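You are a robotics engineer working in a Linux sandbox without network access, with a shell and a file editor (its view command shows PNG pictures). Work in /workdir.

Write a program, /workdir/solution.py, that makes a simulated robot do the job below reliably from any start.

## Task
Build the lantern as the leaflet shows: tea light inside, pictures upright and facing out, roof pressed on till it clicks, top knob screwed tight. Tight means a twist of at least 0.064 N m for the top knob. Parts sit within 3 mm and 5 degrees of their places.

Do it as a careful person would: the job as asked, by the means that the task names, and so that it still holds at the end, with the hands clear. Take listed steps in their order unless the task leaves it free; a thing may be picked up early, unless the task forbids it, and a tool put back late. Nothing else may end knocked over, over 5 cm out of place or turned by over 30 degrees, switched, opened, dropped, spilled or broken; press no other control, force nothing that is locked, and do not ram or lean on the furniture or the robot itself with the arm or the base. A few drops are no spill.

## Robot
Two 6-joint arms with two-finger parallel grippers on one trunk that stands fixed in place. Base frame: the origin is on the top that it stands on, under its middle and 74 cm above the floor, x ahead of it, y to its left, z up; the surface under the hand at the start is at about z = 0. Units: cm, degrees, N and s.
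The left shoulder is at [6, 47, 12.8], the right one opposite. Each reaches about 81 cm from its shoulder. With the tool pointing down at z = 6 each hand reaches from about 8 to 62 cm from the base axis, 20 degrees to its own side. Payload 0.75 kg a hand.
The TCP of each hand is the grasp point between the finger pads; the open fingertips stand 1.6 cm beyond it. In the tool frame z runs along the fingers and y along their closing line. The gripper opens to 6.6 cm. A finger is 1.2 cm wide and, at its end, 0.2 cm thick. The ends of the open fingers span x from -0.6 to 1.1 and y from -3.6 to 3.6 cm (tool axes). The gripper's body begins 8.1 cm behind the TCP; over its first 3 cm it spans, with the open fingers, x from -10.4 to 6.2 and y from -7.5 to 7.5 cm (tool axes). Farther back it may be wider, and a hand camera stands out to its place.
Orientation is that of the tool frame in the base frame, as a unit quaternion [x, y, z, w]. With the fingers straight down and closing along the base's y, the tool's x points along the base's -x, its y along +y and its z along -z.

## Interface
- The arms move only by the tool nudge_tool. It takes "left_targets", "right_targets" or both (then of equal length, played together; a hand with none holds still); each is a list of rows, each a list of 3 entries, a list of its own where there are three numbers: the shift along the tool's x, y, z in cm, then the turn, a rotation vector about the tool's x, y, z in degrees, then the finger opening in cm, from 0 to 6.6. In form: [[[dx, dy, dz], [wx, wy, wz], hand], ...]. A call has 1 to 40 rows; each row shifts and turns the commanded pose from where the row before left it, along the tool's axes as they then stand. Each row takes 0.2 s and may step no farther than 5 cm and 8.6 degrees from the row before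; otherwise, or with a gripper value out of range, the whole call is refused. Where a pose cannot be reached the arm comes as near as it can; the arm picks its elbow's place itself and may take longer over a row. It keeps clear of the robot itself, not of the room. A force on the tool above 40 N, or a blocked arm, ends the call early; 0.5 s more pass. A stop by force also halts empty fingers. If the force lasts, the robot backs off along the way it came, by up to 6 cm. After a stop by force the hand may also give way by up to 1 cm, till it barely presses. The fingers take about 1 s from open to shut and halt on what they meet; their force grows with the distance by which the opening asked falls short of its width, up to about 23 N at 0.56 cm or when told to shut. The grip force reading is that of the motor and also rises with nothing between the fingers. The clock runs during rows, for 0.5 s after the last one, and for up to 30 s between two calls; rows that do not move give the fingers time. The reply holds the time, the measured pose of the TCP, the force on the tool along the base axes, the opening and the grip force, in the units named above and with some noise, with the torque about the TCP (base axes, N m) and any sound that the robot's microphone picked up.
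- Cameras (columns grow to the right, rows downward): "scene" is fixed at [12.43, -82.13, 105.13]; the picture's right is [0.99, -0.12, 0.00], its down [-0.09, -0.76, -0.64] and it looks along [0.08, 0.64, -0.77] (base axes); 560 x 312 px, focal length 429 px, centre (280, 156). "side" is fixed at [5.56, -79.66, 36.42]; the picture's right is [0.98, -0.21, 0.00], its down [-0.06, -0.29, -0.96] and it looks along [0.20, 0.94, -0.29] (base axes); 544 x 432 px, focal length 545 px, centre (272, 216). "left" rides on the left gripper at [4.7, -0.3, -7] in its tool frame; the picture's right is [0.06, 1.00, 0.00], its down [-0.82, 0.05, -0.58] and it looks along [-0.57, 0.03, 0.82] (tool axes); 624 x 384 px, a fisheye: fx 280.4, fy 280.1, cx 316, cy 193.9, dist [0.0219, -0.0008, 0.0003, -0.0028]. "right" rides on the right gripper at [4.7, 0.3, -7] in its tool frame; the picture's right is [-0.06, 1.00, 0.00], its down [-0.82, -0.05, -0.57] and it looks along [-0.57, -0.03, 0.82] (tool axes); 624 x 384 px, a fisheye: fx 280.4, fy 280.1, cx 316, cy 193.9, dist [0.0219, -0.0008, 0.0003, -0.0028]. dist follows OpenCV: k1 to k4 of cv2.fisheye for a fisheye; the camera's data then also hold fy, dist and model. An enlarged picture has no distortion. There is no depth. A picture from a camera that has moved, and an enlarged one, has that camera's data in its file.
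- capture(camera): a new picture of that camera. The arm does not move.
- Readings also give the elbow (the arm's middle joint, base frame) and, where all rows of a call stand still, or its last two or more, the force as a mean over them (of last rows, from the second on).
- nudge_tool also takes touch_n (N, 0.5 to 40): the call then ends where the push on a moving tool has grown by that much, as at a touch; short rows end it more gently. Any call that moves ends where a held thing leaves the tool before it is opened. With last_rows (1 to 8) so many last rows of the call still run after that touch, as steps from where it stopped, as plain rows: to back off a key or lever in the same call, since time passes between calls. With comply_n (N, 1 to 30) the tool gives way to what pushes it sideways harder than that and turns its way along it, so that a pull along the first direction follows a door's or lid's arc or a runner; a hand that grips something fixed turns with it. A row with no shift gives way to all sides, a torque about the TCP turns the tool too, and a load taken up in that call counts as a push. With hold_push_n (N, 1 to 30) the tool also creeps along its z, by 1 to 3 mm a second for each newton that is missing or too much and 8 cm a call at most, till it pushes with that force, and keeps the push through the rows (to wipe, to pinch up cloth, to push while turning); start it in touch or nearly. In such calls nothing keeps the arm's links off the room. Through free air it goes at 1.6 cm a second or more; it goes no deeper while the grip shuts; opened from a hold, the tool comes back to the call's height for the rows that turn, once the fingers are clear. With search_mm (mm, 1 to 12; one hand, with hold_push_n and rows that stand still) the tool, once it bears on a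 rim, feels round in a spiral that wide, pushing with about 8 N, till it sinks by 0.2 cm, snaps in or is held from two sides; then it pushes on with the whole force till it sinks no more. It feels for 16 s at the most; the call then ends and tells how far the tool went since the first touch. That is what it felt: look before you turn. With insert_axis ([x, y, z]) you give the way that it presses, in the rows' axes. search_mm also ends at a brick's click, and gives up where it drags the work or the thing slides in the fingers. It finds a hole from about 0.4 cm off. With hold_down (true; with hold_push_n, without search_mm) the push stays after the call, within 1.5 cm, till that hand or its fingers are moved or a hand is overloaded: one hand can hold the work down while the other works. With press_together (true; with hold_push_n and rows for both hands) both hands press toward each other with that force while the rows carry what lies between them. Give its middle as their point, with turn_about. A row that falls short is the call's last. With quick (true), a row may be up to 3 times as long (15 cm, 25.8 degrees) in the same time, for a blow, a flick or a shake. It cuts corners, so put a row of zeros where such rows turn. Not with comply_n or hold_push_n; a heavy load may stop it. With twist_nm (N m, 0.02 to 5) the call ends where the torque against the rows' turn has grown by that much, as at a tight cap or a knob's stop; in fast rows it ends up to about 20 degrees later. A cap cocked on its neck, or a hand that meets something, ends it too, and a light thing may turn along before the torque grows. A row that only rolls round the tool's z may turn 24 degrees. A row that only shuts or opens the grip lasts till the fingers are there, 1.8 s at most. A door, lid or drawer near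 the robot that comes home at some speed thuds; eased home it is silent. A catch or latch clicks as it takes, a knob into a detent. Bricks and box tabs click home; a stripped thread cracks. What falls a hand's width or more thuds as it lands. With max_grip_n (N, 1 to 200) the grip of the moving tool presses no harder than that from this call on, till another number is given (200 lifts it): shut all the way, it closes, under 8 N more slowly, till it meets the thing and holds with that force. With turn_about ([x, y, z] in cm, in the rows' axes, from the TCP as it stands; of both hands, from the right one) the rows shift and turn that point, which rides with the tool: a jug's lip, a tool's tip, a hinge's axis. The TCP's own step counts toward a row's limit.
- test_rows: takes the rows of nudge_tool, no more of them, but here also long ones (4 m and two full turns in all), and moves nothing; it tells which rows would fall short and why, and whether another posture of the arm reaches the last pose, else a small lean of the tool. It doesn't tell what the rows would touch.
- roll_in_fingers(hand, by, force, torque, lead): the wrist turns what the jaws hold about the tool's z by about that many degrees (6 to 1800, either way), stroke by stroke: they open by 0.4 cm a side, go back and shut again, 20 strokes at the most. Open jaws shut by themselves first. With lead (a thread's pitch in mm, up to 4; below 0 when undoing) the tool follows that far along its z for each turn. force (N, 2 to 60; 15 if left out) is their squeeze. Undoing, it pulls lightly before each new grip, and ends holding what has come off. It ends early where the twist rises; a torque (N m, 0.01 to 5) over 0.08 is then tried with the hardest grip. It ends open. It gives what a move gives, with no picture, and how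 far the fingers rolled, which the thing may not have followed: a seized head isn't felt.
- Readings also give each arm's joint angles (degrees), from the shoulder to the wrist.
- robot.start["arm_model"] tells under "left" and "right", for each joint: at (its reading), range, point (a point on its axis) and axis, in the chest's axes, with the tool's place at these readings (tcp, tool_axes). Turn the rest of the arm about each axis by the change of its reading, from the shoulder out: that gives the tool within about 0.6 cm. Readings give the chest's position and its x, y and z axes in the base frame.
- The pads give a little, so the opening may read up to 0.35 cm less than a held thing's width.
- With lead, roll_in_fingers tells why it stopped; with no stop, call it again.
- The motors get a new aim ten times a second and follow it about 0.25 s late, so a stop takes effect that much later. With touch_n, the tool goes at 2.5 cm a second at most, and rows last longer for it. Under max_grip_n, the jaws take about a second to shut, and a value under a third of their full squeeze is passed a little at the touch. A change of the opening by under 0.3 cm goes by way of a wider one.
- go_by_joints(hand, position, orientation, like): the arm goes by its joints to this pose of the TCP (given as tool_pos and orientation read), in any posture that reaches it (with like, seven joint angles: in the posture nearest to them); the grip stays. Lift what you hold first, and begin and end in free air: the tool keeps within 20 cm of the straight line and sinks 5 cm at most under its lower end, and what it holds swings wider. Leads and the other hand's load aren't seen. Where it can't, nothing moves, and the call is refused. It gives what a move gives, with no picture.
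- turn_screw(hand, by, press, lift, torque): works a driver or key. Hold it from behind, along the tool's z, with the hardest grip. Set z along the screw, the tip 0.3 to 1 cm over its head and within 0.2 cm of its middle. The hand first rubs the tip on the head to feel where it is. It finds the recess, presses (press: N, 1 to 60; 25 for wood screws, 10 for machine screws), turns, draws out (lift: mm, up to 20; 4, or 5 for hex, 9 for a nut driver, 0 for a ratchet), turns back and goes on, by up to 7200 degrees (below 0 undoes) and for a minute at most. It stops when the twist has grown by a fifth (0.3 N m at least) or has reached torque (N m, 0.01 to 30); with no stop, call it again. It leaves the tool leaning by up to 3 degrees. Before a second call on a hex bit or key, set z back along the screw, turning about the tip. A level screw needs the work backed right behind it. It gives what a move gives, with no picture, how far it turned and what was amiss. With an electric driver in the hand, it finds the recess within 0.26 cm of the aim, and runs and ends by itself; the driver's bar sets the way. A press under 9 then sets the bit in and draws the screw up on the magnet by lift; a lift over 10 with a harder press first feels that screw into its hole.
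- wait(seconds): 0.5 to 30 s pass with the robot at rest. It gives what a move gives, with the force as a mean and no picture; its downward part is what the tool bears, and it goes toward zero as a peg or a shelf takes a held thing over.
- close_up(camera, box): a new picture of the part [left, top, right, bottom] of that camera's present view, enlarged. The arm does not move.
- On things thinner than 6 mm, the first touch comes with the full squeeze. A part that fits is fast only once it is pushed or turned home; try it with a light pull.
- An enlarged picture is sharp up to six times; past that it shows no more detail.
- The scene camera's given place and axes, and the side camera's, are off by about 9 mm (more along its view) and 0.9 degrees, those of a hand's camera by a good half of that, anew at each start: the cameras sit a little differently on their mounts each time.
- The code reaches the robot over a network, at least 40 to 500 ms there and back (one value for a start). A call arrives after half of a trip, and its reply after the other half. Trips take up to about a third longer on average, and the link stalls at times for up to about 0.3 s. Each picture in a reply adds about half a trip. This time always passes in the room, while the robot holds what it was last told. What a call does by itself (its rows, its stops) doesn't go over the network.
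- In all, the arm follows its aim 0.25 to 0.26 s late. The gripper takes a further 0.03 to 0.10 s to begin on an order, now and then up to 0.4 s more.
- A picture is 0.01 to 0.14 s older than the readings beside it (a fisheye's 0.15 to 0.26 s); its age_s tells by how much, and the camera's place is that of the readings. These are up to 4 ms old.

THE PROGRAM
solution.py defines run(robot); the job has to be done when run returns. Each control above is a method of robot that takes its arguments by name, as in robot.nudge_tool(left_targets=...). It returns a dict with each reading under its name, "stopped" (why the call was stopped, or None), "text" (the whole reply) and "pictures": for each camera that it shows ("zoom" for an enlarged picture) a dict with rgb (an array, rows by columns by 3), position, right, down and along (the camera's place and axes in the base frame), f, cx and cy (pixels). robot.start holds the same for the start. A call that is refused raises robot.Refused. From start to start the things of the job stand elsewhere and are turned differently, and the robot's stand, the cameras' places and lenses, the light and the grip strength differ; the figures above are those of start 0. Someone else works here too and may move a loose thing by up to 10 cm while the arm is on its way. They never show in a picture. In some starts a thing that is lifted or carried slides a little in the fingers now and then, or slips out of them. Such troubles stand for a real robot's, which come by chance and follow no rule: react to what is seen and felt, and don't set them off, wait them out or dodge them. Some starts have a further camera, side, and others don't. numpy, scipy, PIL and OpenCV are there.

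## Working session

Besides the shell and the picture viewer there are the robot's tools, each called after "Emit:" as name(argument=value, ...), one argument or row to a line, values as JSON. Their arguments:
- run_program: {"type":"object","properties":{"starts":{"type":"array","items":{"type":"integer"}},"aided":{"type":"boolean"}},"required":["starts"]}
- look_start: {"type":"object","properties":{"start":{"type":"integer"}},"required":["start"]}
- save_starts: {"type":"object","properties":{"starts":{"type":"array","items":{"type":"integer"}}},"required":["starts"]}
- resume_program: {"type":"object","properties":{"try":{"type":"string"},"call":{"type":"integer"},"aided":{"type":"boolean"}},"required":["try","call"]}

Start 0 reads:
clock: 0.0
left_tool_pos: [34.07, 9.05, 25.67]
left_orientation: [0.003, 1.0, 0.006, -0.005]
left_wrist_force: [-0.9, -0.7, -0.1]
left_wrist_torque: [0.0, -0.02, -0.02]
left_opening: 6.6
left_finger_force: 0.2
left_joint angles: [53.5, 26.8, 0.0, 46.2, 0.0, 107.9, 53.2]
left_elbow: [17.22, 31.91, 37.05]
right_tool_pos: [31.24, -27.68, 27.21]
right_orientation: [-0.002, 1.0, -0.003, -0.006]
right_wrist_force: [0.4, -0.5, 0.0]
right_wrist_torque: [-0.02, 0.0, 0.02]
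right_opening: 6.59
right_finger_force: 0.0
right_joint angles: [37.3, -6.9, 0.0, 89.4, 0.1, 98.3, 37.1]
right_elbow: [8.14, -45.46, 43.33]
chest position: [0.01, 0.0, 12.77]
chest axes: [[1.0, 0.0, 0.0], [0.0, 1.0, 0.0], [0.0, 0.0, 1.0]]
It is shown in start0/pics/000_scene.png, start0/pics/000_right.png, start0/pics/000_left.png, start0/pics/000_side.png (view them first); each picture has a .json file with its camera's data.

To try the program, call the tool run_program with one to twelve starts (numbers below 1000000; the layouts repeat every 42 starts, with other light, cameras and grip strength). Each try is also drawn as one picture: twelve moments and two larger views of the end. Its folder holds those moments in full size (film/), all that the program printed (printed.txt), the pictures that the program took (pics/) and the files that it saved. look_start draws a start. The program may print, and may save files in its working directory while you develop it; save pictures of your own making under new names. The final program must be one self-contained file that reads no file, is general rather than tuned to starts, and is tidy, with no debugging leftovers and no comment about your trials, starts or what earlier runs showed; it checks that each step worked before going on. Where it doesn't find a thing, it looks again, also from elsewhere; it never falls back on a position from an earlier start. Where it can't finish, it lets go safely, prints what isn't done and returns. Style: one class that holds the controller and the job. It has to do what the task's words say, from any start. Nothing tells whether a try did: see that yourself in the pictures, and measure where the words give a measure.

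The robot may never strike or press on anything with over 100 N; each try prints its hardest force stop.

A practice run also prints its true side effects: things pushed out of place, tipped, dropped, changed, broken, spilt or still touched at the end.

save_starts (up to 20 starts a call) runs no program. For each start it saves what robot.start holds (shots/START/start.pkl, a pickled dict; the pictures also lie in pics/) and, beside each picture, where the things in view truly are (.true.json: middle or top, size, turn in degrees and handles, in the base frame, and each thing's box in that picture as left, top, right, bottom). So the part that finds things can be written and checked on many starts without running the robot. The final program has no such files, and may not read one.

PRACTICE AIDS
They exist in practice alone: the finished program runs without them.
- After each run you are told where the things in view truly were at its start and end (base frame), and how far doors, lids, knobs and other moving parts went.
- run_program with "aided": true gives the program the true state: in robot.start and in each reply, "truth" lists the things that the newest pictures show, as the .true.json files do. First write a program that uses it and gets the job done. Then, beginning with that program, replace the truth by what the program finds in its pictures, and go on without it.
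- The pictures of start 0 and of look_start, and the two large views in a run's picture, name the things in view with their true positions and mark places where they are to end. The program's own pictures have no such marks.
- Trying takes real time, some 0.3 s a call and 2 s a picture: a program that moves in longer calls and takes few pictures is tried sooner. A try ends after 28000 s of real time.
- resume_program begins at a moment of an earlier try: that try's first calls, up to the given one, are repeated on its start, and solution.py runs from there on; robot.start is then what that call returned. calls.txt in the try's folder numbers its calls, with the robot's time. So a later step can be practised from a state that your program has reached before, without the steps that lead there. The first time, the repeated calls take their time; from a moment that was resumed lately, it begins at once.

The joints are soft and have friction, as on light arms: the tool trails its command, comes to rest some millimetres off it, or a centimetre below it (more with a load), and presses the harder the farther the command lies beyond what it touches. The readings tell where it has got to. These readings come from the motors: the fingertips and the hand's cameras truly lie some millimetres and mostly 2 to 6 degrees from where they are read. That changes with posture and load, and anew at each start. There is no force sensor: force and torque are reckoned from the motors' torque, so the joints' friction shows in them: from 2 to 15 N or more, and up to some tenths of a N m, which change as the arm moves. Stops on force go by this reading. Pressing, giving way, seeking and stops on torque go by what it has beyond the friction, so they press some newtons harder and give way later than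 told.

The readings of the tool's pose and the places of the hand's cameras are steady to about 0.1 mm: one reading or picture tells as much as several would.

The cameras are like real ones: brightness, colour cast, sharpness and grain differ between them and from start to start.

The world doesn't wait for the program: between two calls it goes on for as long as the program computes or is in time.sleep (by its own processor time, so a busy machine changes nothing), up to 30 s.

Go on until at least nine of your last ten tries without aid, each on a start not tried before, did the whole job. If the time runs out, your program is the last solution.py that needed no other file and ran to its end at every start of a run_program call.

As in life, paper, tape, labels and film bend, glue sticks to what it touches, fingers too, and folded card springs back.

```bash
cd /workdir; ls -laR . | head -60; nproc; free -g; python3 -c "import cv2, numpy, scipy; print(cv2.__version__, numpy.__version__, scipy.__version__)"; pip list 2>/dev/null
```

```text
.:
total 16
drwxr-xr-x  4 agent agent 4096 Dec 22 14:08 .
drwxr-xr-x 22 root  root  4096 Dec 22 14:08 ..
drwxr-xr-x  2 agent agent 4096 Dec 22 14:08 pics
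drwxr-xr-x  3 agent agent 4096 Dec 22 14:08 start0

./pics:
total 8
drwxr-xr-x 2 agent agent 4096 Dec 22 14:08 .
drwxr-xr-x 4 agent agent 4096 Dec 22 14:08 ..

./start0:
total 12
drwxr-xr-x 3 agent agent 4096 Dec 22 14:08 .
drwxr-xr-x 4 agent agent 4096 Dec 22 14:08 ..
drwxr-xr-x 2 agent agent 4096 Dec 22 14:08 pics

./start0/pics:
total 1120
drwxr-xr-x 2 agent agent   4096 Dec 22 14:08 .
drwxr-xr-x 3 agent agent   4096 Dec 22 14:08 ..
-rw-r--r-- 1 agent agent    270 Jan  1  1970 000_left.json
-rw-r--r-- 1 agent agent 277309 Jan  1  1970 000_left.png
-rw-r--r-- 1 agent agent    274 Jan  1  1970 000_right.json
-rw-r--r-- 1 agent agent 278634 Jan  1  1970 000_right.png
-rw-r--r-- 1 agent agent    197 Jan  1  1970 000_scene.json
-rw-r--r-- 1 agent agent 251012 Jan  1  1970 000_scene.png
-rw-r--r-- 1 agent agent    194 Jan  1  1970 000_side.json
-rw-r--r-- 1 agent agent 305824 Jan  1  1970 000_side.png
2
               total        used        free      shared  buff/cache   available
Mem:               3           0           3           0           0           3
Swap:              0           0           0
4.12.0 2.3.5 1.16.1
```

View /workdir/start0/pics/000_scene.png

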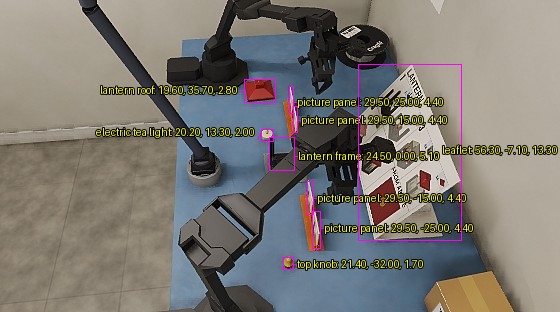

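View /workdir/start0/pics/000_right.png

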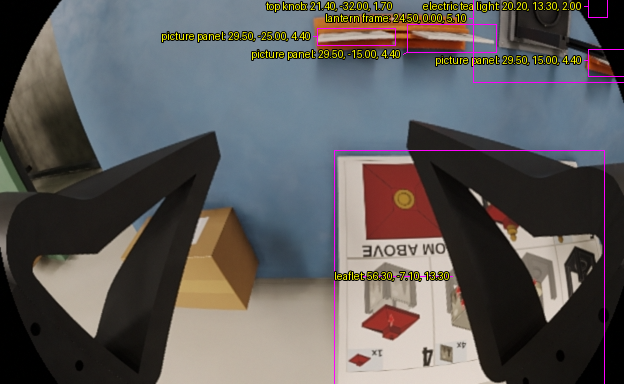

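View /workdir/start0/pics/000_left.png

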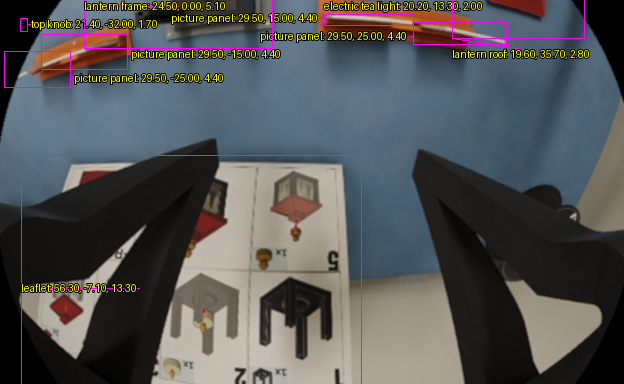

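View /workdir/start0/pics/000_side.png

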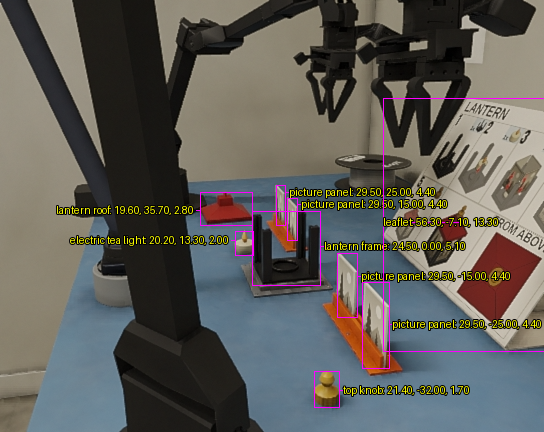

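```bash
cd /workdir; for f in start0/pics/*.json; do echo $f; cat $f; echo; done; python3 -c "import torch" ; python3 -c "import sklearn"; python3 -c "import numba"; which gcc g++ cc; python3 --version; python3 -c "import matplotlib"
```

```text
start0/pics/000_left.json
{"position": [29.41, 8.7, 32.75], "right": [-0.0543, 0.9984, 0.0129], "down": [0.8231, 0.0375, 0.5667], "along": [0.5653, 0.0413, -0.8238], "f": 280.4, "cx": 316.0, "cy": 193.9, "fy": 280.1, "dist": [0.0219, -0.0008, 0.0003, -0.0028], "model": "fisheye", "age_s": 0.181}
start0/pics/000_right.json
{"position": [26.53, -27.35, 34.2], "right": [0.0565, 0.9984, -0.0082], "down": [0.8244, -0.0421, 0.5645], "along": [0.5633, -0.0386, -0.8253], "f": 280.4, "cx": 316.0, "cy": 193.9, "fy": 280.1, "dist": [0.0219, -0.0008, 0.0003, -0.0028], "model": "fisheye", "age_s": 0.174}
start0/pics/000_scene.json
{"position": [12.43, -82.13, 105.13], "right": [0.9926, -0.1218, 0.0], "down": [-0.0936, -0.7628, -0.6399], "along": [0.0779, 0.6351, -0.7685], "f": 428.6, "cx": 280.0, "cy": 156.0, "age_s": 0.027}
start0/pics/000_side.json
{"position": [5.56, -79.66, 36.42], "right": [0.9778, -0.2095, 0.0], "down": [-0.0613, -0.2863, -0.9562], "along": [0.2003, 0.935, -0.2928], "f": 544.9, "cx": 272.0, "cy": 216.0, "age_s": 0.046}
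Python 3.13.15Traceback (most recent call last):
  File "<string>", line 1, in <module>
    import torch
ModuleNotFoundError: No module named 'torch'
Traceback (most recent call last):
  File "<string>", line 1, in <module>
    import sklearn
ModuleNotFoundError: No module named 'sklearn'
Traceback (most recent call last):
  File "<string>", line 1, in <module>
    import numba
ModuleNotFoundError: No module named 'numba'
which: no gcc in (/usr/local/sbin:/usr/local/bin:/usr/sbin:/usr/bin:/sbin:/bin)
which: no g++ in (/usr/local/sbin:/usr/local/bin:/usr/sbin:/usr/bin:/sbin:/bin)
which: no cc in (/usr/local/sbin:/usr/local/bin:/usr/sbin:/usr/bin:/sbin:/bin)
Traceback (most recent call last):
  File "<string>", line 1, in <module>
    import matplotlib
ModuleNotFoundError: No module named 'matplotlib'
```

Emit:
save_starts(
  starts=[0,1,2,3,4,5,6,7,8,9,10,11,12,13,14,15,16,17,18,19],
)

```text
shots/0: start.pkl, pics/000_scene.true.json, pics/000_right.true.json, pics/000_left.true.json, pics/000_side.true.json
shots/1: start.pkl, pics/000_scene.true.json, pics/000_right.true.json, pics/000_left.true.json, pics/000_side.true.json
shots/2: start.pkl, pics/000_scene.true.json, pics/000_right.true.json, pics/000_left.true.json, pics/000_side.true.json
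shots/3: start.pkl, pics/000_scene.true.json, pics/000_right.true.json, pics/000_left.true.json, pics/000_side.true.json
shots/4: start.pkl, pics/000_scene.true.json, pics/000_right.true.json, pics/000_left.true.json, pics/000_side.true.json
shots/5: start.pkl, pics/000_scene.true.json, pics/000_right.true.json, pics/000_left.true.json, pics/000_side.true.json
shots/6: start.pkl, pics/000_scene.true.json, pics/000_right.true.json, pics/000_left.true.json, pics/000_side.true.json
shots/7: start.pkl, pics/000_scene.true.json, pics/000_right.true.json, pics/000_left.true.json, pics/000_side.true.json
shots/8: start.pkl, pics/000_scene.true.json, pics/000_right.true.json, pics/000_left.true.json, pics/000_side.true.json
shots/9: start.pkl, pics/000_scene.true.json, pics/000_right.true.json, pics/000_left.true.json, pics/000_side.true.json
shots/10: start.pkl, pics/000_scene.true.json, pics/000_right.true.json, pics/000_left.true.json, pics/000_side.true.json
shots/11: start.pkl, pics/000_scene.true.json, pics/000_right.true.json, pics/000_left.true.json, pics/000_side.true.json
shots/12: start.pkl, pics/000_scene.true.json, pics/000_right.true.json, pics/000_left.true.json, pics/000_side.true.json
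shots/13: start.pkl, pics/000_scene.true.json, pics/000_right.true.json, pics/000_left.true.json, pics/000_side.true.json
shots/14: start.pkl, pics/000_scene.true.json, pics/000_right.true.json, pics/000_left.true.json, pics/000_side.true.json
shots/15: start.pkl, pics/000_scene.true.json, pics/000_right.true.json, pics/000_left.true.json, pics/000_side.true.json
shots/16: start.pkl, pics/000_scene.true.json, pics/000_right.true.json, pics/000_left.true.json, pics/000_side.true.json
shots/17: start.pkl, pics/000_scene.true.json, pics/000_right.true.json, pics/000_left.true.json, pics/000_side.true.json
shots/18: start.pkl, pics/000_scene.true.json, pics/000_right.true.json, pics/000_left.true.json, pics/000_side.true.json
shots/19: start.pkl, pics/000_scene.true.json, pics/000_right.true.json, pics/000_left.true.json, pics/000_side.true.json
```

```bash
cd /workdir; ls -R shots/0; cat shots/0/pics/000_scene.true.json; echo; python3 -c "
import pickle,pprint
d=pickle.load(open('shots/0/start.pkl','rb'))
for k,v in d.items():
    if k=='pictures':
        for c,p in v.items(): print(c,{a:(b if a!='rgb' else b.shape) for a,b in p.items()})
    else: print(k,':',v)
"
```

```text
shots/0:
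pics
start.pkl

shots/0/pics:
000_left.json
000_left.png
000_left.true.json
000_right.json
000_right.png
000_right.true.json
000_scene.json
000_scene.png
000_scene.true.json
000_side.json
000_side.png
000_side.true.json
{"time_s": 0.0, "things": [{"name": "electric tea light", "centre": [20.2, 13.3, 2.0], "size": [3.7, 3.7, 4.0], "yaw": -21.0, "tilt": 0, "foot_top_z": [0.0, 4.0], "box": [261, 129, 273, 141]}, {"name": "picture panel", "centre": [29.5, 25.0, 4.4], "size": [6.8, 0.3, 7.9], "yaw": -90.0, "tilt": 0, "foot_top_z": [0.4, 8.3], "box": [289, 86, 293, 113]}, {"name": "picture panel", "centre": [29.5, 15.0, 4.4], "size": [6.8, 0.3, 7.9], "yaw": -90.0, "tilt": 0, "foot_top_z": [0.4, 8.3], "box": [293, 106, 297, 132]}, {"name": "picture panel", "centre": [29.5, -15.0, 4.4], "size": [6.8, 0.3, 7.9], "yaw": -90.0, "tilt": 0, "foot_top_z": [0.4, 8.3], "box": [307, 181, 313, 214]}, {"name": "picture panel", "centre": [29.5, -25.0, 4.4], "size": [6.8, 0.3, 7.9], "yaw": -90.0, "tilt": 0, "foot_top_z": [0.4, 8.3], "box": [312, 211, 320, 248]}, {"name": "lantern roof", "centre": [19.6, 35.7, 2.8], "size": [9.8, 9.8, 5.5], "yaw": -87.0, "tilt": 0, "foot_top_z": [0.0, 5.5], "box": [244, 79, 275, 102]}, {"name": "top knob", "centre": [21.4, -32.0, 1.7], "size": [2.6, 2.6, 3.4], "yaw": -175.0, "tilt": 0, "foot_top_z": [0.0, 3.4], "box": [283, 257, 293, 269]}, {"name": "lantern frame", "centre": [24.5, 0.0, 5.1], "size": [8.8, 8.8, 9.4], "yaw": -90.0, "tilt": 0, "foot_top_z": [0.4, 9.8], "box": [269, 137, 294, 170]}, {"name": "leaflet", "centre": [56.3, -7.1, 13.3], "size": [42.0, 19.3, 26.5], "yaw": -93.0, "tilt": 0, "foot_top_z": [0.0, 26.5], "box": [358, 64, 461, 240]}]}
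stopped : None
text : clock: 0.0
left_tool_pos: [34.07, 9.05, 25.67]
left_orientation: [0.003, 1.0, 0.006, -0.005]
left_wrist_force: [-0.9, -0.7, -0.1]
left_wrist_torque: [0.0, -0.02, -0.02]
left_opening: 6.6
left_finger_force: 0.2
left_joint angles: [53.5, 26.8, 0.0, 46.2, 0.0, 107.9, 53.2]
left_elbow: [17.22, 31.91, 37.05]
right_tool_pos: [31.24, -27.68, 27.21]
right_orientation: [-0.002, 1.0, -0.003, -0.006]
right_wrist_force: [0.4, -0.5, 0.0]
right_wrist_torque: [-0.02, 0.0, 0.02]
right_opening: 6.59
right_finger_force: 0.0
right_joint angles: [37.3, -6.9, 0.0, 89.4, 0.1, 98.3, 37.1]
right_elbow: [8.14, -45.46, 43.33]
chest position: [0.01, 0.0, 12.77]
chest axes: [[1.0, 0.0, 0.0], [0.0, 1.0, 0.0], [0.0, 0.0, 1.0]]
clock : 0.0
left_tool_pos : [34.07, 9.05, 25.67]
left_orientation : [0.003, 1.0, 0.006, -0.005]
left_wrist_force : [-0.9, -0.7, -0.1]
left_wrist_torque : [0.0, -0.02, -0.02]
left_opening : 6.6
left_finger_force : 0.2
left_joint angles : [53.5, 26.8, 0.0, 46.2, 0.0, 107.9, 53.2]
left_elbow : [17.22, 31.91, 37.05]
right_tool_pos : [31.24, -27.68, 27.21]
right_orientation : [-0.002, 1.0, -0.003, -0.006]
right_wrist_force : [0.4, -0.5, 0.0]
right_wrist_torque : [-0.02, 0.0, 0.02]
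right_opening : 6.59
right_finger_force : 0.0
right_joint angles : [37.3, -6.9, 0.0, 89.4, 0.1, 98.3, 37.1]
right_elbow : [8.14, -45.46, 43.33]
chest position : [0.01, 0.0, 12.77]
chest axes : [[1.0, 0.0, 0.0], [0.0, 1.0, 0.0], [0.0, 0.0, 1.0]]
scene {'position': array([ 12.43, -82.13, 105.13]), 'right': array([ 0.9926, -0.1218,  0.    ]), 'down': array([-0.0936, -0.7628, -0.6399]), 'along': array([ 0.0779,  0.6351, -0.7685]), 'f': 428.6, 'cx': 280.0, 'cy': 156.0, 'age_s': 0.027, 'rgb': (312, 560, 3)}
right {'position': array([ 26.53, -27.35,  34.2 ]), 'right': array([ 0.0565,  0.9984, -0.0082]), 'down': array([ 0.8244, -0.0421,  0.5645]), 'along': array([ 0.5633, -0.0386, -0.8253]), 'f': 280.4, 'cx': 316.0, 'cy': 193.9, 'fy': 280.1, 'dist': array([ 0.0219, -0.0008,  0.0003, -0.0028]), 'model': 'fisheye', 'age_s': 0.174, 'rgb': (384, 624, 3)}
left {'position': array([29.41,  8.7 , 32.75]), 'right': array([-0.0543,  0.9984,  0.0129]), 'down': array([0.8231, 0.0375, 0.5667]), 'along': array([ 0.5653,  0.0413, -0.8238]), 'f': 280.4, 'cx': 316.0, 'cy': 193.9, 'fy': 280.1, 'dist': array([ 0.0219, -0.0008,  0.0003, -0.0028]), 'model': 'fisheye', 'age_s': 0.181, 'rgb': (384, 624, 3)}
side {'position': array([  5.56, -79.66,  36.42]), 'right': array([ 0.9778, -0.2095,  0.    ]), 'down': array([-0.0613, -0.2863, -0.9562]), 'along': array([ 0.2003,  0.935 , -0.2928]), 'f': 544.9, 'cx': 272.0, 'cy': 216.0, 'age_s': 0.046, 'rgb': (432, 544, 3)}
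arm_model : {'left': {'at': [53.5, 26.8, 0.0, 46.22, 0.05, 107.94, 53.16], 'range': [[-175.0, 175.0], [-104.0, 70.0], [0.0, 0.0], [2.0, 178.0], [-175.0, 175.0], [-105.0, 126.0], [-175.0, 175.0]], 'point': [[6.0, 47.0, -4.8], [6.0, 47.0, 0.0], [6.0, 47.0, 0.0], [17.21, 31.85, 24.1], [28.58, 16.48, 29.94], [34.27, 8.79, 32.86], [34.16, 8.92, 22.38]], 'axis': [[0.0, 0.0, -1.0], [0.8039, 0.5948, 0.0], [0.0, 0.0, 0.0], [0.8039, 0.5948, 0.0], [-0.5689, 0.7689, -0.292], [0.804, 0.5946, -0.0008], [0.0107, -0.0131, 0.9999]], 'slides': [False, False, False, False, False, False, False], 'tcp': [34.07, 9.05, 12.88], 'tool_axes': [[-0.9999, 0.0053, 0.01], [0.0055, 0.9999, 0.013], [-0.0099, 0.0131, -0.9999]]}, 'right': {'at': [37.33, -6.86, 0.0, 89.43, 0.15, 98.25, 37.13], 'range': [[-175.0, 175.0], [-104.0, 70.0], [0.0, 0.0], [2.0, 178.0], [-175.0, 175.0], [-105.0, 126.0], [-175.0, 175.0]], 'point': [[6.0, -47.0, -4.8], [6.0, -47.0, 0.0], [6.0, -47.0, 0.0], [7.85, -45.59, 30.5], [23.62, -33.56, 33.09], [31.51, -27.55, 34.38], [31.37, -27.62, 23.91]], 'axis': [[0.0, 0.0, 1.0], [-0.6064, 0.7952, 0.0], [0.0, 0.0, 0.0], [-0.6064, 0.7952, 0.0], [0.7885, 0.6013, 0.1293], [-0.6067, 0.795, 0.0026], [-0.013, -0.0066, -0.9999]], 'slides': [False, False, False, False, False, False, False], 'tcp': [31.26, -27.68, 14.41], 'tool_axes': [[-0.9999, -0.0031, 0.0122], [-0.0032, 1.0, -0.0066], [-0.0122, -0.0066, -0.9999]]}}
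```

Emit:
save_starts(
  starts=[20,21,22,23,24,25,26,27,28,29,30,31,32,33,34,35,36,37,38,39],
)

```text
shots/20: start.pkl, pics/000_scene.true.json, pics/000_right.true.json, pics/000_left.true.json, pics/000_side.true.json
shots/21: start.pkl, pics/000_scene.true.json, pics/000_right.true.json, pics/000_left.true.json, pics/000_side.true.json
shots/22: start.pkl, pics/000_scene.true.json, pics/000_right.true.json, pics/000_left.true.json, pics/000_side.true.json
shots/23: start.pkl, pics/000_scene.true.json, pics/000_right.true.json, pics/000_left.true.json, pics/000_side.true.json
shots/24: start.pkl, pics/000_scene.true.json, pics/000_right.true.json, pics/000_left.true.json, pics/000_side.true.json
shots/25: start.pkl, pics/000_scene.true.json, pics/000_right.true.json, pics/000_left.true.json, pics/000_side.true.json
shots/26: start.pkl, pics/000_scene.true.json, pics/000_right.true.json, pics/000_left.true.json, pics/000_side.true.json
shots/27: start.pkl, pics/000_scene.true.json, pics/000_right.true.json, pics/000_left.true.json, pics/000_side.true.json
shots/28: start.pkl, pics/000_scene.true.json, pics/000_right.true.json, pics/000_left.true.json, pics/000_side.true.json
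shots/29: start.pkl, pics/000_scene.true.json, pics/000_right.true.json, pics/000_left.true.json, pics/000_side.true.json
shots/30: start.pkl, pics/000_scene.true.json, pics/000_right.true.json, pics/000_left.true.json, pics/000_side.true.json
shots/31: start.pkl, pics/000_scene.true.json, pics/000_right.true.json, pics/000_left.true.json, pics/000_side.true.json
shots/32: start.pkl, pics/000_scene.true.json, pics/000_right.true.json, pics/000_left.true.json, pics/000_side.true.json
shots/33: start.pkl, pics/000_scene.true.json, pics/000_right.true.json, pics/000_left.true.json, pics/000_side.true.json
shots/34: start.pkl, pics/000_scene.true.json, pics/000_right.true.json, pics/000_left.true.json, pics/000_side.true.json
shots/35: start.pkl, pics/000_scene.true.json, pics/000_right.true.json, pics/000_left.true.json, pics/000_side.true.json
shots/36: start.pkl, pics/000_scene.true.json, pics/000_right.true.json, pics/000_left.true.json, pics/000_side.true.json
shots/37: start.pkl, pics/000_scene.true.json, pics/000_right.true.json, pics/000_left.true.json, pics/000_side.true.json
shots/38: start.pkl, pics/000_scene.true.json, pics/000_right.true.json, pics/000_left.true.json, pics/000_side.true.json
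shots/39: start.pkl, pics/000_scene.true.json, pics/000_right.true.json, pics/000_left.true.json, pics/000_side.true.json
```

```bash
cd /workdir; python3 -c "
import json,pickle,glob
for s in range(40):
    T={}
    for f in glob.glob(f'shots/{s}/pics/*.true.json'):
        for t in json.load(open(f))['things']:
            T[(t['name'],tuple(t['centre']))]=t
    d=pickle.load(open(f'shots/{s}/start.pkl','rb'))
    print(s, list(d['pictures']), d['left_tool_pos'], d['right_tool_pos'], d['arm_model']['left']['point'][1], d['chest position'])
    print('    ', '; '.join(f\"{k[0].split()[-1]} {t['centre'][0]},{t['centre'][1]} {t['yaw']:.0f}\" for k,t in sorted(T.items())))
    if s==0 or s==7: print({k[0]:(t['size'],t['foot_top_z']) for k,t in T.items()})
"

```

```text
0 ['scene', 'right', 'left', 'side'] [34.07, 9.05, 25.67] [31.24, -27.68, 27.21] [6.0, 47.0, 0.0] [0.01, 0.0, 12.77]
     light 20.2,13.3 -21; frame 24.5,0.0 -90; roof 19.6,35.7 -87; leaflet 56.3,-7.1 -93; panel 29.5,-25.0 -90; panel 29.5,-15.0 -90; panel 29.5,15.0 -90; panel 29.5,25.0 -90; knob 21.4,-32.0 -175
{'electric tea light': ([3.7, 3.7, 4.0], [0.0, 4.0]), 'picture panel': ([6.8, 0.3, 7.9], [0.4, 8.3]), 'lantern roof': ([9.8, 9.8, 5.5], [0.0, 5.5]), 'top knob': ([2.6, 2.6, 3.4], [0.0, 3.4]), 'lantern frame': ([8.8, 8.8, 9.4], [0.4, 9.8]), 'leaflet': ([42.0, 19.3, 26.5], [0.0, 26.5])}
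1 ['scene', 'right', 'left', 'side'] [28.75, 2.02, 22.86] [30.4, -28.75, 33.79] [6.0, 47.0, 0.0] [-0.0, -0.02, 12.79]
     light 34.5,-7.6 9; frame 19.5,-5.0 -90; roof 6.4,19.8 121; leaflet 52.2,-4.3 -102; panel 24.5,-30.0 -90; panel 24.5,-20.0 -90; panel 24.5,10.0 -90; panel 24.5,20.0 -90; knob 33.4,-29.6 24
2 ['scene', 'right', 'left', 'side'] [36.03, 27.77, 23.11] [34.78, -5.89, 22.87] [6.0, 47.0, 0.0] [-0.01, 0.0, 12.8]
     light 37.2,17.8 -179; spool 61.5,59.0 36; frame 24.5,5.0 -90; roof 20.5,36.9 -34; leaflet 54.9,13.4 -90; panel 29.5,-20.0 -90; panel 29.5,-10.0 -90; panel 29.5,20.0 -90; panel 29.5,30.0 -90; knob 8.3,10.6 176
3 ['scene', 'right', 'left', 'side'] [30.55, 17.77, 26.76] [32.13, -14.61, 23.01] [6.0, 47.0, 0.0] [0.0, -0.0, 12.81]
     light 35.3,-6.7 -45; frame 24.5,5.0 -90; roof 17.4,29.3 -148; leaflet 54.2,-1.8 -87; panel 29.5,-20.0 -90; panel 29.5,-10.0 -90; panel 29.5,20.0 -90; panel 29.5,30.0 -90; knob 11.8,8.8 28
4 ['scene', 'right', 'left', 'side'] [34.64, 6.56, 22.87] [38.97, -30.96, 26.25] [6.0, 47.0, 0.0] [-0.0, -0.01, 12.8]
     light 17.5,-18.7 -150; frame 24.5,0.0 -90; roof 24.7,36.8 -159; leaflet 42.9,-2.6 -90; panel 29.5,-25.0 -90; panel 29.5,-15.0 -90; panel 29.5,15.0 -90; panel 29.5,25.0 -90; carton 61.5,-54.0 -85; knob 11.4,0.8 112
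5 ['scene', 'right', 'left', 'side'] [27.53, 8.61, 28.3] [35.15, -22.53, 23.09] [6.0, 47.0, 0.0] [0.01, 0.0, 12.79]
     light 31.7,-11.1 72; frame 19.5,0.0 -90; roof 10.2,30.4 113; leaflet 46.6,-0.3 -92; panel 24.5,-25.0 -90; panel 24.5,-15.0 -90; panel 24.5,15.0 -90; panel 24.5,25.0 -90; carton 56.5,-54.0 -85; knob 29.6,5.8 61
6 ['scene', 'right', 'left', 'side'] [32.72, 13.17, 22.97] [33.25, -11.8, 26.18] [6.0, 47.0, 0.0] [-0.01, 0.02, 12.82]
     light 4.9,11.1 128; frame 14.5,0.0 -90; roof 27.9,38.3 -18; leaflet 43.7,-7.5 -80; panel 19.5,-25.0 -90; panel 19.5,-15.0 -90; panel 19.5,15.0 -90; panel 19.5,25.0 -90; knob 26.0,1.6 -104
7 ['scene', 'right', 'left', 'side'] [36.04, 21.01, 23.0] [34.14, -8.95, 22.9] [6.0, 47.0, 0.0] [-0.0, -0.0, 12.79]
     light 12.1,-6.2 -149; frame 24.5,5.0 -90; roof 27.7,45.8 125; leaflet 55.2,1.1 -77; panel 29.5,-20.0 -90; panel 29.5,-10.0 -90; panel 29.5,20.0 -90; panel 29.5,30.0 -90; knob 15.9,13.3 -173
{'electric tea light': ([3.7, 3.7, 4.0], [0.0, 4.0]), 'picture panel': ([6.8, 0.3, 7.9], [0.4, 8.3]), 'lantern roof': ([9.8, 9.8, 5.5], [0.0, 5.5]), 'top knob': ([2.6, 2.6, 3.4], [0.0, 3.4]), 'lantern frame': ([8.8, 8.8, 9.4], [0.4, 9.8]), 'leaflet': ([42.0, 19.3, 26.5], [0.0, 26.5])}
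8 ['scene', 'right', 'left', 'side'] [28.09, 6.59, 28.2] [29.14, -19.93, 26.95] [6.0, 47.0, 0.0] [-0.01, -0.01, 12.78]
     light 13.6,-12.3 10; frame 24.5,5.0 -90; roof 14.1,25.0 -55; leaflet 55.5,11.6 -100; panel 29.5,-20.0 -90; panel 29.5,-10.0 -90; panel 29.5,20.0 -90; panel 29.5,30.0 -90; knob 15.1,-4.3 164
9 ['scene', 'right', 'left', 'side'] [31.0, 16.94, 23.11] [32.69, -13.31, 23.02] [6.0, 47.0, 0.0] [-0.02, -0.01, 12.8]
     light 16.2,-14.9 89; frame 19.5,5.0 -90; roof 5.4,20.4 -169; leaflet 44.6,-7.1 -74; panel 24.5,-20.0 -90; panel 24.5,-10.0 -90; panel 24.5,20.0 -90; panel 24.5,30.0 -90; knob 35.4,19.1 42
10 ['scene', 'right', 'left', 'side'] [34.63, 6.56, 22.91] [41.19, -29.93, 23.03] [6.0, 47.0, 0.0] [-0.0, -0.0, 12.81]
     light 4.5,-12.3 -108; frame 19.5,0.0 -90; roof 6.1,29.7 -11; leaflet 41.2,-9.3 -82; panel 24.5,-25.0 -90; panel 24.5,-15.0 -90; panel 24.5,15.0 -90; panel 24.5,25.0 -90; carton 56.5,-54.0 -85; knob 7.6,6.4 166
11 ['scene', 'right', 'left', 'side'] [35.64, 21.72, 23.01] [32.35, -13.97, 26.21] [6.0, 47.0, 0.0] [-0.01, 0.01, 12.79]
     light 30.3,5.3 16; frame 14.5,5.0 -90; roof 8.5,20.6 -84; leaflet 47.4,2.9 -95; panel 19.5,-20.0 -90; panel 19.5,-10.0 -90; panel 19.5,20.0 -90; panel 19.5,30.0 -90; knob 25.1,-2.2 30
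12 ['scene', 'right', 'left', 'side'] [34.75, 5.95, 22.85] [29.76, -19.17, 30.25] [6.0, 47.0, 0.0] [-0.0, 0.01, 12.8]
     light 9.2,-10.9 -69; frame 19.5,0.0 -90; roof 6.6,31.5 100; leaflet 47.8,-2.2 -84; panel 24.5,-25.0 -90; panel 24.5,-15.0 -90; panel 24.5,15.0 -90; panel 24.5,25.0 -90; knob 29.2,-4.7 31
13 ['scene', 'right', 'left', 'side'] [32.0, 26.96, 29.07] [28.71, -3.51, 27.15] [6.0, 47.0, 0.0] [0.01, -0.0, 12.8]
     light 32.5,33.7 142; spool 56.5,54.0 36; frame 19.5,0.0 -90; roof 2.2,22.2 155; leaflet 51.1,-5.0 -89; panel 24.5,-25.0 -90; panel 24.5,-15.0 -90; panel 24.5,15.0 -90; panel 24.5,25.0 -90; knob 32.6,11.2 -38
14 ['scene', 'right', 'left', 'side'] [32.05, 14.7, 22.99] [33.21, -11.9, 22.98] [6.0, 47.0, 0.0] [0.01, 0.0, 12.79]
     light 44.8,20.7 35; frame 24.5,5.0 -90; roof 14.9,31.5 -102; leaflet 53.9,-8.9 -99; panel 29.5,-20.0 -90; panel 29.5,-10.0 -90; panel 29.5,20.0 -90; panel 29.5,30.0 -90; knob 21.3,-8.2 -65
15 ['scene', 'right', 'left', 'side'] [35.9, 21.24, 22.97] [28.15, -6.36, 26.67] [6.0, 47.0, 0.0] [-0.0, -0.0, 12.8]
     light 12.4,-2.4 140; frame 24.5,5.0 -90; roof 16.6,32.3 116; leaflet 55.3,2.5 -76; panel 29.5,-20.0 -90; panel 29.5,-10.0 -90; panel 29.5,20.0 -90; panel 29.5,30.0 -90; knob 12.5,7.5 -150
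16 ['scene', 'right', 'left', 'side'] [30.88, 17.16, 23.07] [33.82, -9.91, 22.96] [6.0, 47.0, 0.0] [0.0, -0.0, 12.8]
     light 13.2,-6.0 -13; frame 24.5,10.0 -90; roof 13.1,26.1 62; leaflet 55.2,20.3 -76; panel 29.5,-15.0 -90; panel 29.5,-5.0 -90; panel 29.5,25.0 -90; panel 29.5,35.0 -90; knob 22.2,-5.9 -118
17 ['scene', 'right', 'left', 'side'] [33.49, 43.31, 34.31] [39.56, -47.03, 20.36] [6.0, 47.0, 0.0] [0.02, -0.02, 12.79]
     light 22.2,42.2 10; frame 24.5,15.0 -90; roof 17.4,28.8 -148; panel 29.5,-10.0 -90; panel 29.5,0.0 -90; panel 29.5,30.0 -90; panel 29.5,40.0 -90; carton 61.5,-39.0 -85; knob 35.5,6.9 -90
18 ['scene', 'right', 'left', 'side'] [28.94, 30.19, 34.37] [39.55, -47.01, 20.32] [6.0, 47.0, 0.0] [0.01, 0.01, 12.79]
     light 33.6,29.9 67; frame 19.5,15.0 -90; roof -1.9,25.2 23; leaflet 49.1,14.4 -88; panel 24.5,-10.0 -90; panel 24.5,0.0 -90; panel 24.5,30.0 -90; panel 24.5,40.0 -90; carton 56.5,-39.0 -85; knob 33.0,-9.4 38
19 ['scene', 'right', 'left', 'side'] [35.13, 43.57, 25.7] [39.53, -47.02, 20.33] [6.0, 47.0, 0.0] [-0.0, 0.0, 12.81]
     light 8.0,18.5 -149; spool 56.5,64.0 36; frame 19.5,10.0 -90; roof 27.3,47.8 150; panel 24.5,-15.0 -90; panel 24.5,-5.0 -90; panel 24.5,25.0 -90; panel 24.5,35.0 -90; carton 56.5,-44.0 -85; knob 31.3,15.1 178
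20 ['scene', 'right', 'left', 'side'] [34.62, 23.37, 23.03] [28.39, -5.18, 25.93] [6.0, 47.0, 0.0] [-0.02, 0.01, 12.83]
     light 36.1,22.2 150; frame 24.5,10.0 -90; roof 22.4,48.8 173; leaflet 53.2,4.1 -85; panel 29.5,-15.0 -90; panel 29.5,-5.0 -90; panel 29.5,25.0 -90; panel 29.5,35.0 -90; knob 10.6,-14.0 -76
21 ['scene', 'right', 'left', 'side'] [34.38, 29.33, 25.19] [28.81, -1.65, 22.85] [6.0, 47.0, 0.0] [-0.01, 0.01, 12.8]
     light 21.3,31.7 -68; frame 24.5,5.0 -90; roof 21.9,18.5 -80; leaflet 55.4,0.9 -102; panel 29.5,-20.0 -90; panel 29.5,-10.0 -90; panel 29.5,20.0 -90; panel 29.5,30.0 -90; knob 10.5,7.3 -160
22 ['scene', 'right', 'left', 'side'] [31.74, 15.41, 23.0] [34.78, -5.92, 22.85] [6.0, 47.0, 0.0] [-0.01, 0.01, 12.79]
     light 41.0,25.0 -56; frame 24.5,5.0 -90; roof 2.5,23.3 -26; leaflet 56.6,-1.9 -104; panel 29.5,-20.0 -90; panel 29.5,-10.0 -90; panel 29.5,20.0 -90; panel 29.5,30.0 -90; knob 35.3,-7.0 -176
23 ['scene', 'right', 'left', 'side'] [39.53, 47.09, 20.37] [27.16, -36.02, 34.78] [6.0, 47.0, 0.0] [0.02, 0.01, 12.82]
     light 26.4,-7.3 65; spool 51.5,49.0 36; roof -4.9,30.2 169; panel 19.5,-30.0 -90; panel 19.5,-20.0 -90; panel 19.5,10.0 -90; panel 19.5,20.0 -90; carton 51.5,-59.0 -85; knob 26.0,-21.1 -34
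24 ['scene', 'right', 'left', 'side'] [33.63, 10.72, 25.58] [30.77, -17.3, 26.06] [6.0, 47.0, 0.0] [0.0, -0.01, 12.8]
     light 19.2,-15.7 175; frame 24.5,0.0 -90; roof 6.8,27.2 71; leaflet 53.6,7.7 -99; panel 29.5,-25.0 -90; panel 29.5,-15.0 -90; panel 29.5,15.0 -90; panel 29.5,25.0 -90; knob 37.6,7.5 -20
25 ['scene', 'right', 'left', 'side'] [31.76, 15.43, 26.58] [31.96, -14.69, 23.0] [6.0, 47.0, 0.0] [-0.0, 0.01, 12.8]
     light 11.2,-6.8 -132; frame 24.5,5.0 -90; roof 17.3,30.4 -135; leaflet 56.4,-1.8 -82; panel 29.5,-20.0 -90; panel 29.5,-10.0 -90; panel 29.5,20.0 -90; panel 29.5,30.0 -90; knob 33.0,2.2 -16
26 ['scene', 'right', 'left', 'side'] [32.3, 14.22, 22.98] [32.18, -14.43, 23.02] [6.0, 47.0, 0.0] [-0.0, -0.01, 12.82]
     light 37.4,-7.4 157; frame 24.5,5.0 -90; roof 40.5,42.8 -90; leaflet 56.0,9.4 -82; panel 29.5,-20.0 -90; panel 29.5,-10.0 -90; panel 29.5,20.0 -90; panel 29.5,30.0 -90; knob 11.3,8.2 101
27 ['scene', 'right', 'left', 'side'] [33.83, 24.49, 26.53] [33.87, -9.83, 22.94] [6.0, 47.0, 0.0] [-0.02, 0.01, 12.82]
     light 35.7,15.4 8; frame 24.5,10.0 -90; roof 34.6,50.0 113; leaflet 50.8,15.6 -88; panel 29.5,-15.0 -90; panel 29.5,-5.0 -90; panel 29.5,25.0 -90; panel 29.5,35.0 -90; knob 36.5,-0.9 77
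28 ['scene', 'right', 'left', 'side'] [38.05, 30.85, 25.34] [39.54, -47.03, 20.37] [6.0, 47.0, 0.0] [-0.0, -0.01, 12.8]
     light 35.5,24.3 100; spool 61.5,59.0 36; frame 24.5,5.0 -90; roof 21.6,42.9 -111; leaflet 55.3,13.1 -100; panel 29.5,-20.0 -90; panel 29.5,-10.0 -90; panel 29.5,20.0 -90; panel 29.5,30.0 -90; carton 61.5,-49.0 -85; knob 18.8,25.2 82
29 ['scene', 'right', 'left', 'side'] [28.29, 21.28, 29.72] [27.56, -8.58, 27.7] [6.0, 47.0, 0.0] [-0.01, -0.0, 12.8]
     light 24.7,35.4 169; frame 19.5,0.0 -90; roof 2.7,15.1 -73; leaflet 52.8,0.7 -100; panel 24.5,-25.0 -90; panel 24.5,-15.0 -90; panel 24.5,15.0 -90; panel 24.5,25.0 -90; knob 1.9,-9.1 153
30 ['scene', 'right', 'left', 'side'] [34.37, 32.94, 28.82] [28.74, -2.61, 22.86] [6.0, 47.0, 0.0] [-0.03, -0.0, 12.8]
     light 29.7,21.9 7; spool 56.5,59.0 36; frame 19.5,5.0 -90; roof 33.5,44.0 -70; leaflet 46.6,7.4 -92; panel 24.5,-20.0 -90; panel 24.5,-10.0 -90; panel 24.5,20.0 -90; panel 24.5,30.0 -90; knob 29.6,10.6 -118
31 ['scene', 'right', 'left', 'side'] [33.16, 11.93, 22.93] [32.3, -14.18, 22.99] [6.0, 47.0, 0.0] [-0.02, -0.0, 12.79]
     light 13.0,18.0 82; frame 24.5,-5.0 -90; roof 12.3,33.9 -83; leaflet 50.1,-16.8 -84; panel 29.5,-30.0 -90; panel 29.5,-20.0 -90; panel 29.5,10.0 -90; panel 29.5,20.0 -90; knob 40.2,12.5 17
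32 ['scene', 'right', 'left', 'side'] [33.64, 24.83, 25.98] [33.94, -9.53, 22.92] [6.0, 47.0, 0.0] [-0.0, 0.0, 12.82]
     light 12.1,1.8 -151; frame 24.5,15.0 -90; roof 10.4,30.6 -29; leaflet 49.9,19.7 -107; panel 29.5,-10.0 -90; panel 29.5,0.0 -90; panel 29.5,30.0 -90; panel 29.5,40.0 -90; carton 61.5,-39.0 -85; knob 25.8,-12.6 -125
33 ['scene', 'right', 'left', 'side'] [34.37, 7.89, 25.39] [36.38, -20.44, 23.04] [6.0, 47.0, 0.0] [0.01, -0.01, 12.81]
     light 15.6,-10.2 37; frame 24.5,5.0 -90; roof 28.1,52.5 -103; leaflet 53.3,13.0 -103; panel 29.5,-20.0 -90; panel 29.5,-10.0 -90; panel 29.5,20.0 -90; panel 29.5,30.0 -90; carton 61.5,-49.0 -85; knob 35.3,-6.6 29
34 ['scene', 'right', 'left', 'side'] [30.59, 34.86, 34.81] [39.56, -47.03, 20.37] [6.0, 47.0, 0.0] [0.01, -0.0, 12.81]
     light 40.6,31.9 -147; frame 19.5,10.0 -90; roof 26.0,49.7 78; panel 24.5,-15.0 -90; panel 24.5,-5.0 -90; panel 24.5,25.0 -90; panel 24.5,35.0 -90; carton 56.5,-44.0 -85; knob 29.9,21.1 -165
35 ['scene', 'right', 'left', 'side'] [39.54, 46.96, 22.62] [39.8, -42.05, 23.16] [6.0, 47.0, 0.0] [-0.01, 0.01, 12.8]
     light 7.2,-18.8 -40; spool 56.5,54.0 36; roof 8.3,31.3 43; leaflet 44.7,7.1 -93; panel 24.5,-25.0 -90; panel 24.5,-15.0 -90; panel 24.5,15.0 -90; panel 24.5,25.0 -90; carton 56.5,-54.0 -85; knob 31.9,-28.8 142
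36 ['scene', 'right', 'left', 'side'] [34.29, 8.04, 22.92] [35.32, -22.3, 23.08] [6.0, 47.0, 0.0] [-0.01, -0.0, 12.79]
     light 33.0,-0.4 114; frame 19.5,5.0 -90; roof 11.1,31.3 -6; leaflet 49.5,-7.3 -82; panel 24.5,-20.0 -90; panel 24.5,-10.0 -90; panel 24.5,20.0 -90; panel 24.5,30.0 -90; carton 56.5,-49.0 -85; knob 13.3,-23.8 -41
37 ['scene', 'right', 'left', 'side'] [34.95, 4.63, 22.89] [33.77, -24.55, 23.16] [6.0, 47.0, 0.0] [-0.0, -0.0, 12.82]
     light 9.2,-6.1 -93; frame 24.5,0.0 -90; roof 16.0,26.6 -106; leaflet 53.5,1.8 -79; panel 29.5,-25.0 -90; panel 29.5,-15.0 -90; panel 29.5,15.0 -90; panel 29.5,25.0 -90; carton 61.5,-54.0 -85; knob 34.6,-10.0 63
38 ['scene', 'right', 'left', 'side'] [33.74, 10.16, 22.94] [31.84, -15.28, 25.29] [6.0, 47.0, 0.0] [0.01, -0.01, 12.78]
     light 37.7,-4.5 124; frame 24.5,0.0 -90; roof 6.0,26.7 -130; leaflet 54.3,-4.0 -85; panel 29.5,-25.0 -90; panel 29.5,-15.0 -90; panel 29.5,15.0 -90; panel 29.5,25.0 -90; knob 36.2,7.2 -148
39 ['scene', 'right', 'left', 'side'] [34.36, 7.55, 22.87] [36.19, -31.13, 25.7] [6.0, 47.0, 0.0] [0.01, 0.01, 12.78]
     light 7.0,14.2 45; frame 24.5,-5.0 -90; roof 14.6,30.4 81; leaflet 55.1,-5.6 -94; panel 29.5,-30.0 -90; panel 29.5,-20.0 -90; panel 29.5,10.0 -90; panel 29.5,20.0 -90; carton 61.5,-59.0 -85; knob 38.7,-20.1 -75
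```

```bash
cd /workdir; mkdir -p tmp; cat > sheet.py <<'E'
import sys,cv2,numpy as np
def sheet(files,out,cols=3,scale=1.0,labels=None):
    ims=[cv2.imread(f) if isinstance(f,str) else f for f in files]
    ims=[cv2.resize(i,None,fx=scale,fy=scale,interpolation=cv2.INTER_AREA if scale<1 else cv2.INTER_CUBIC) for i in ims]
    h=max(i.shape[0] for i in ims);w=max(i.shape[1] for i in ims)
    rows=(len(ims)+cols-1)//cols
    S=np.zeros((rows*h,cols*w,3),np.uint8)
    for k,i in enumerate(ims):
        r,c=divmod(k,cols);S[r*h:r*h+i.shape[0],c*w:c*w+i.shape[1]]=i
        l=labels[k] if labels else (files[k][-28:] if isinstance(files[k],str) else str(k))
        cv2.putText(S,l,(c*w+3,r*h+14),cv2.FONT_HERSHEY_SIMPLEX,0.45,(0,255,255),1)
    cv2.imwrite(out,S)
if __name__=='__main__':
    sheet(sys.argv[4:],sys.argv[1],int(sys.argv[2]),float(sys.argv[3]))
E
python3 sheet.py tmp/a.png 3 1 shots/{1,2,3,4,5,6,17,23,35,29,27,14}/pics/000_scene.png
python3 sheet.py tmp/b.png 3 1 shots/{1,2,6,17,23,35}/pics/000_side.png
```

```text
(no output)
```

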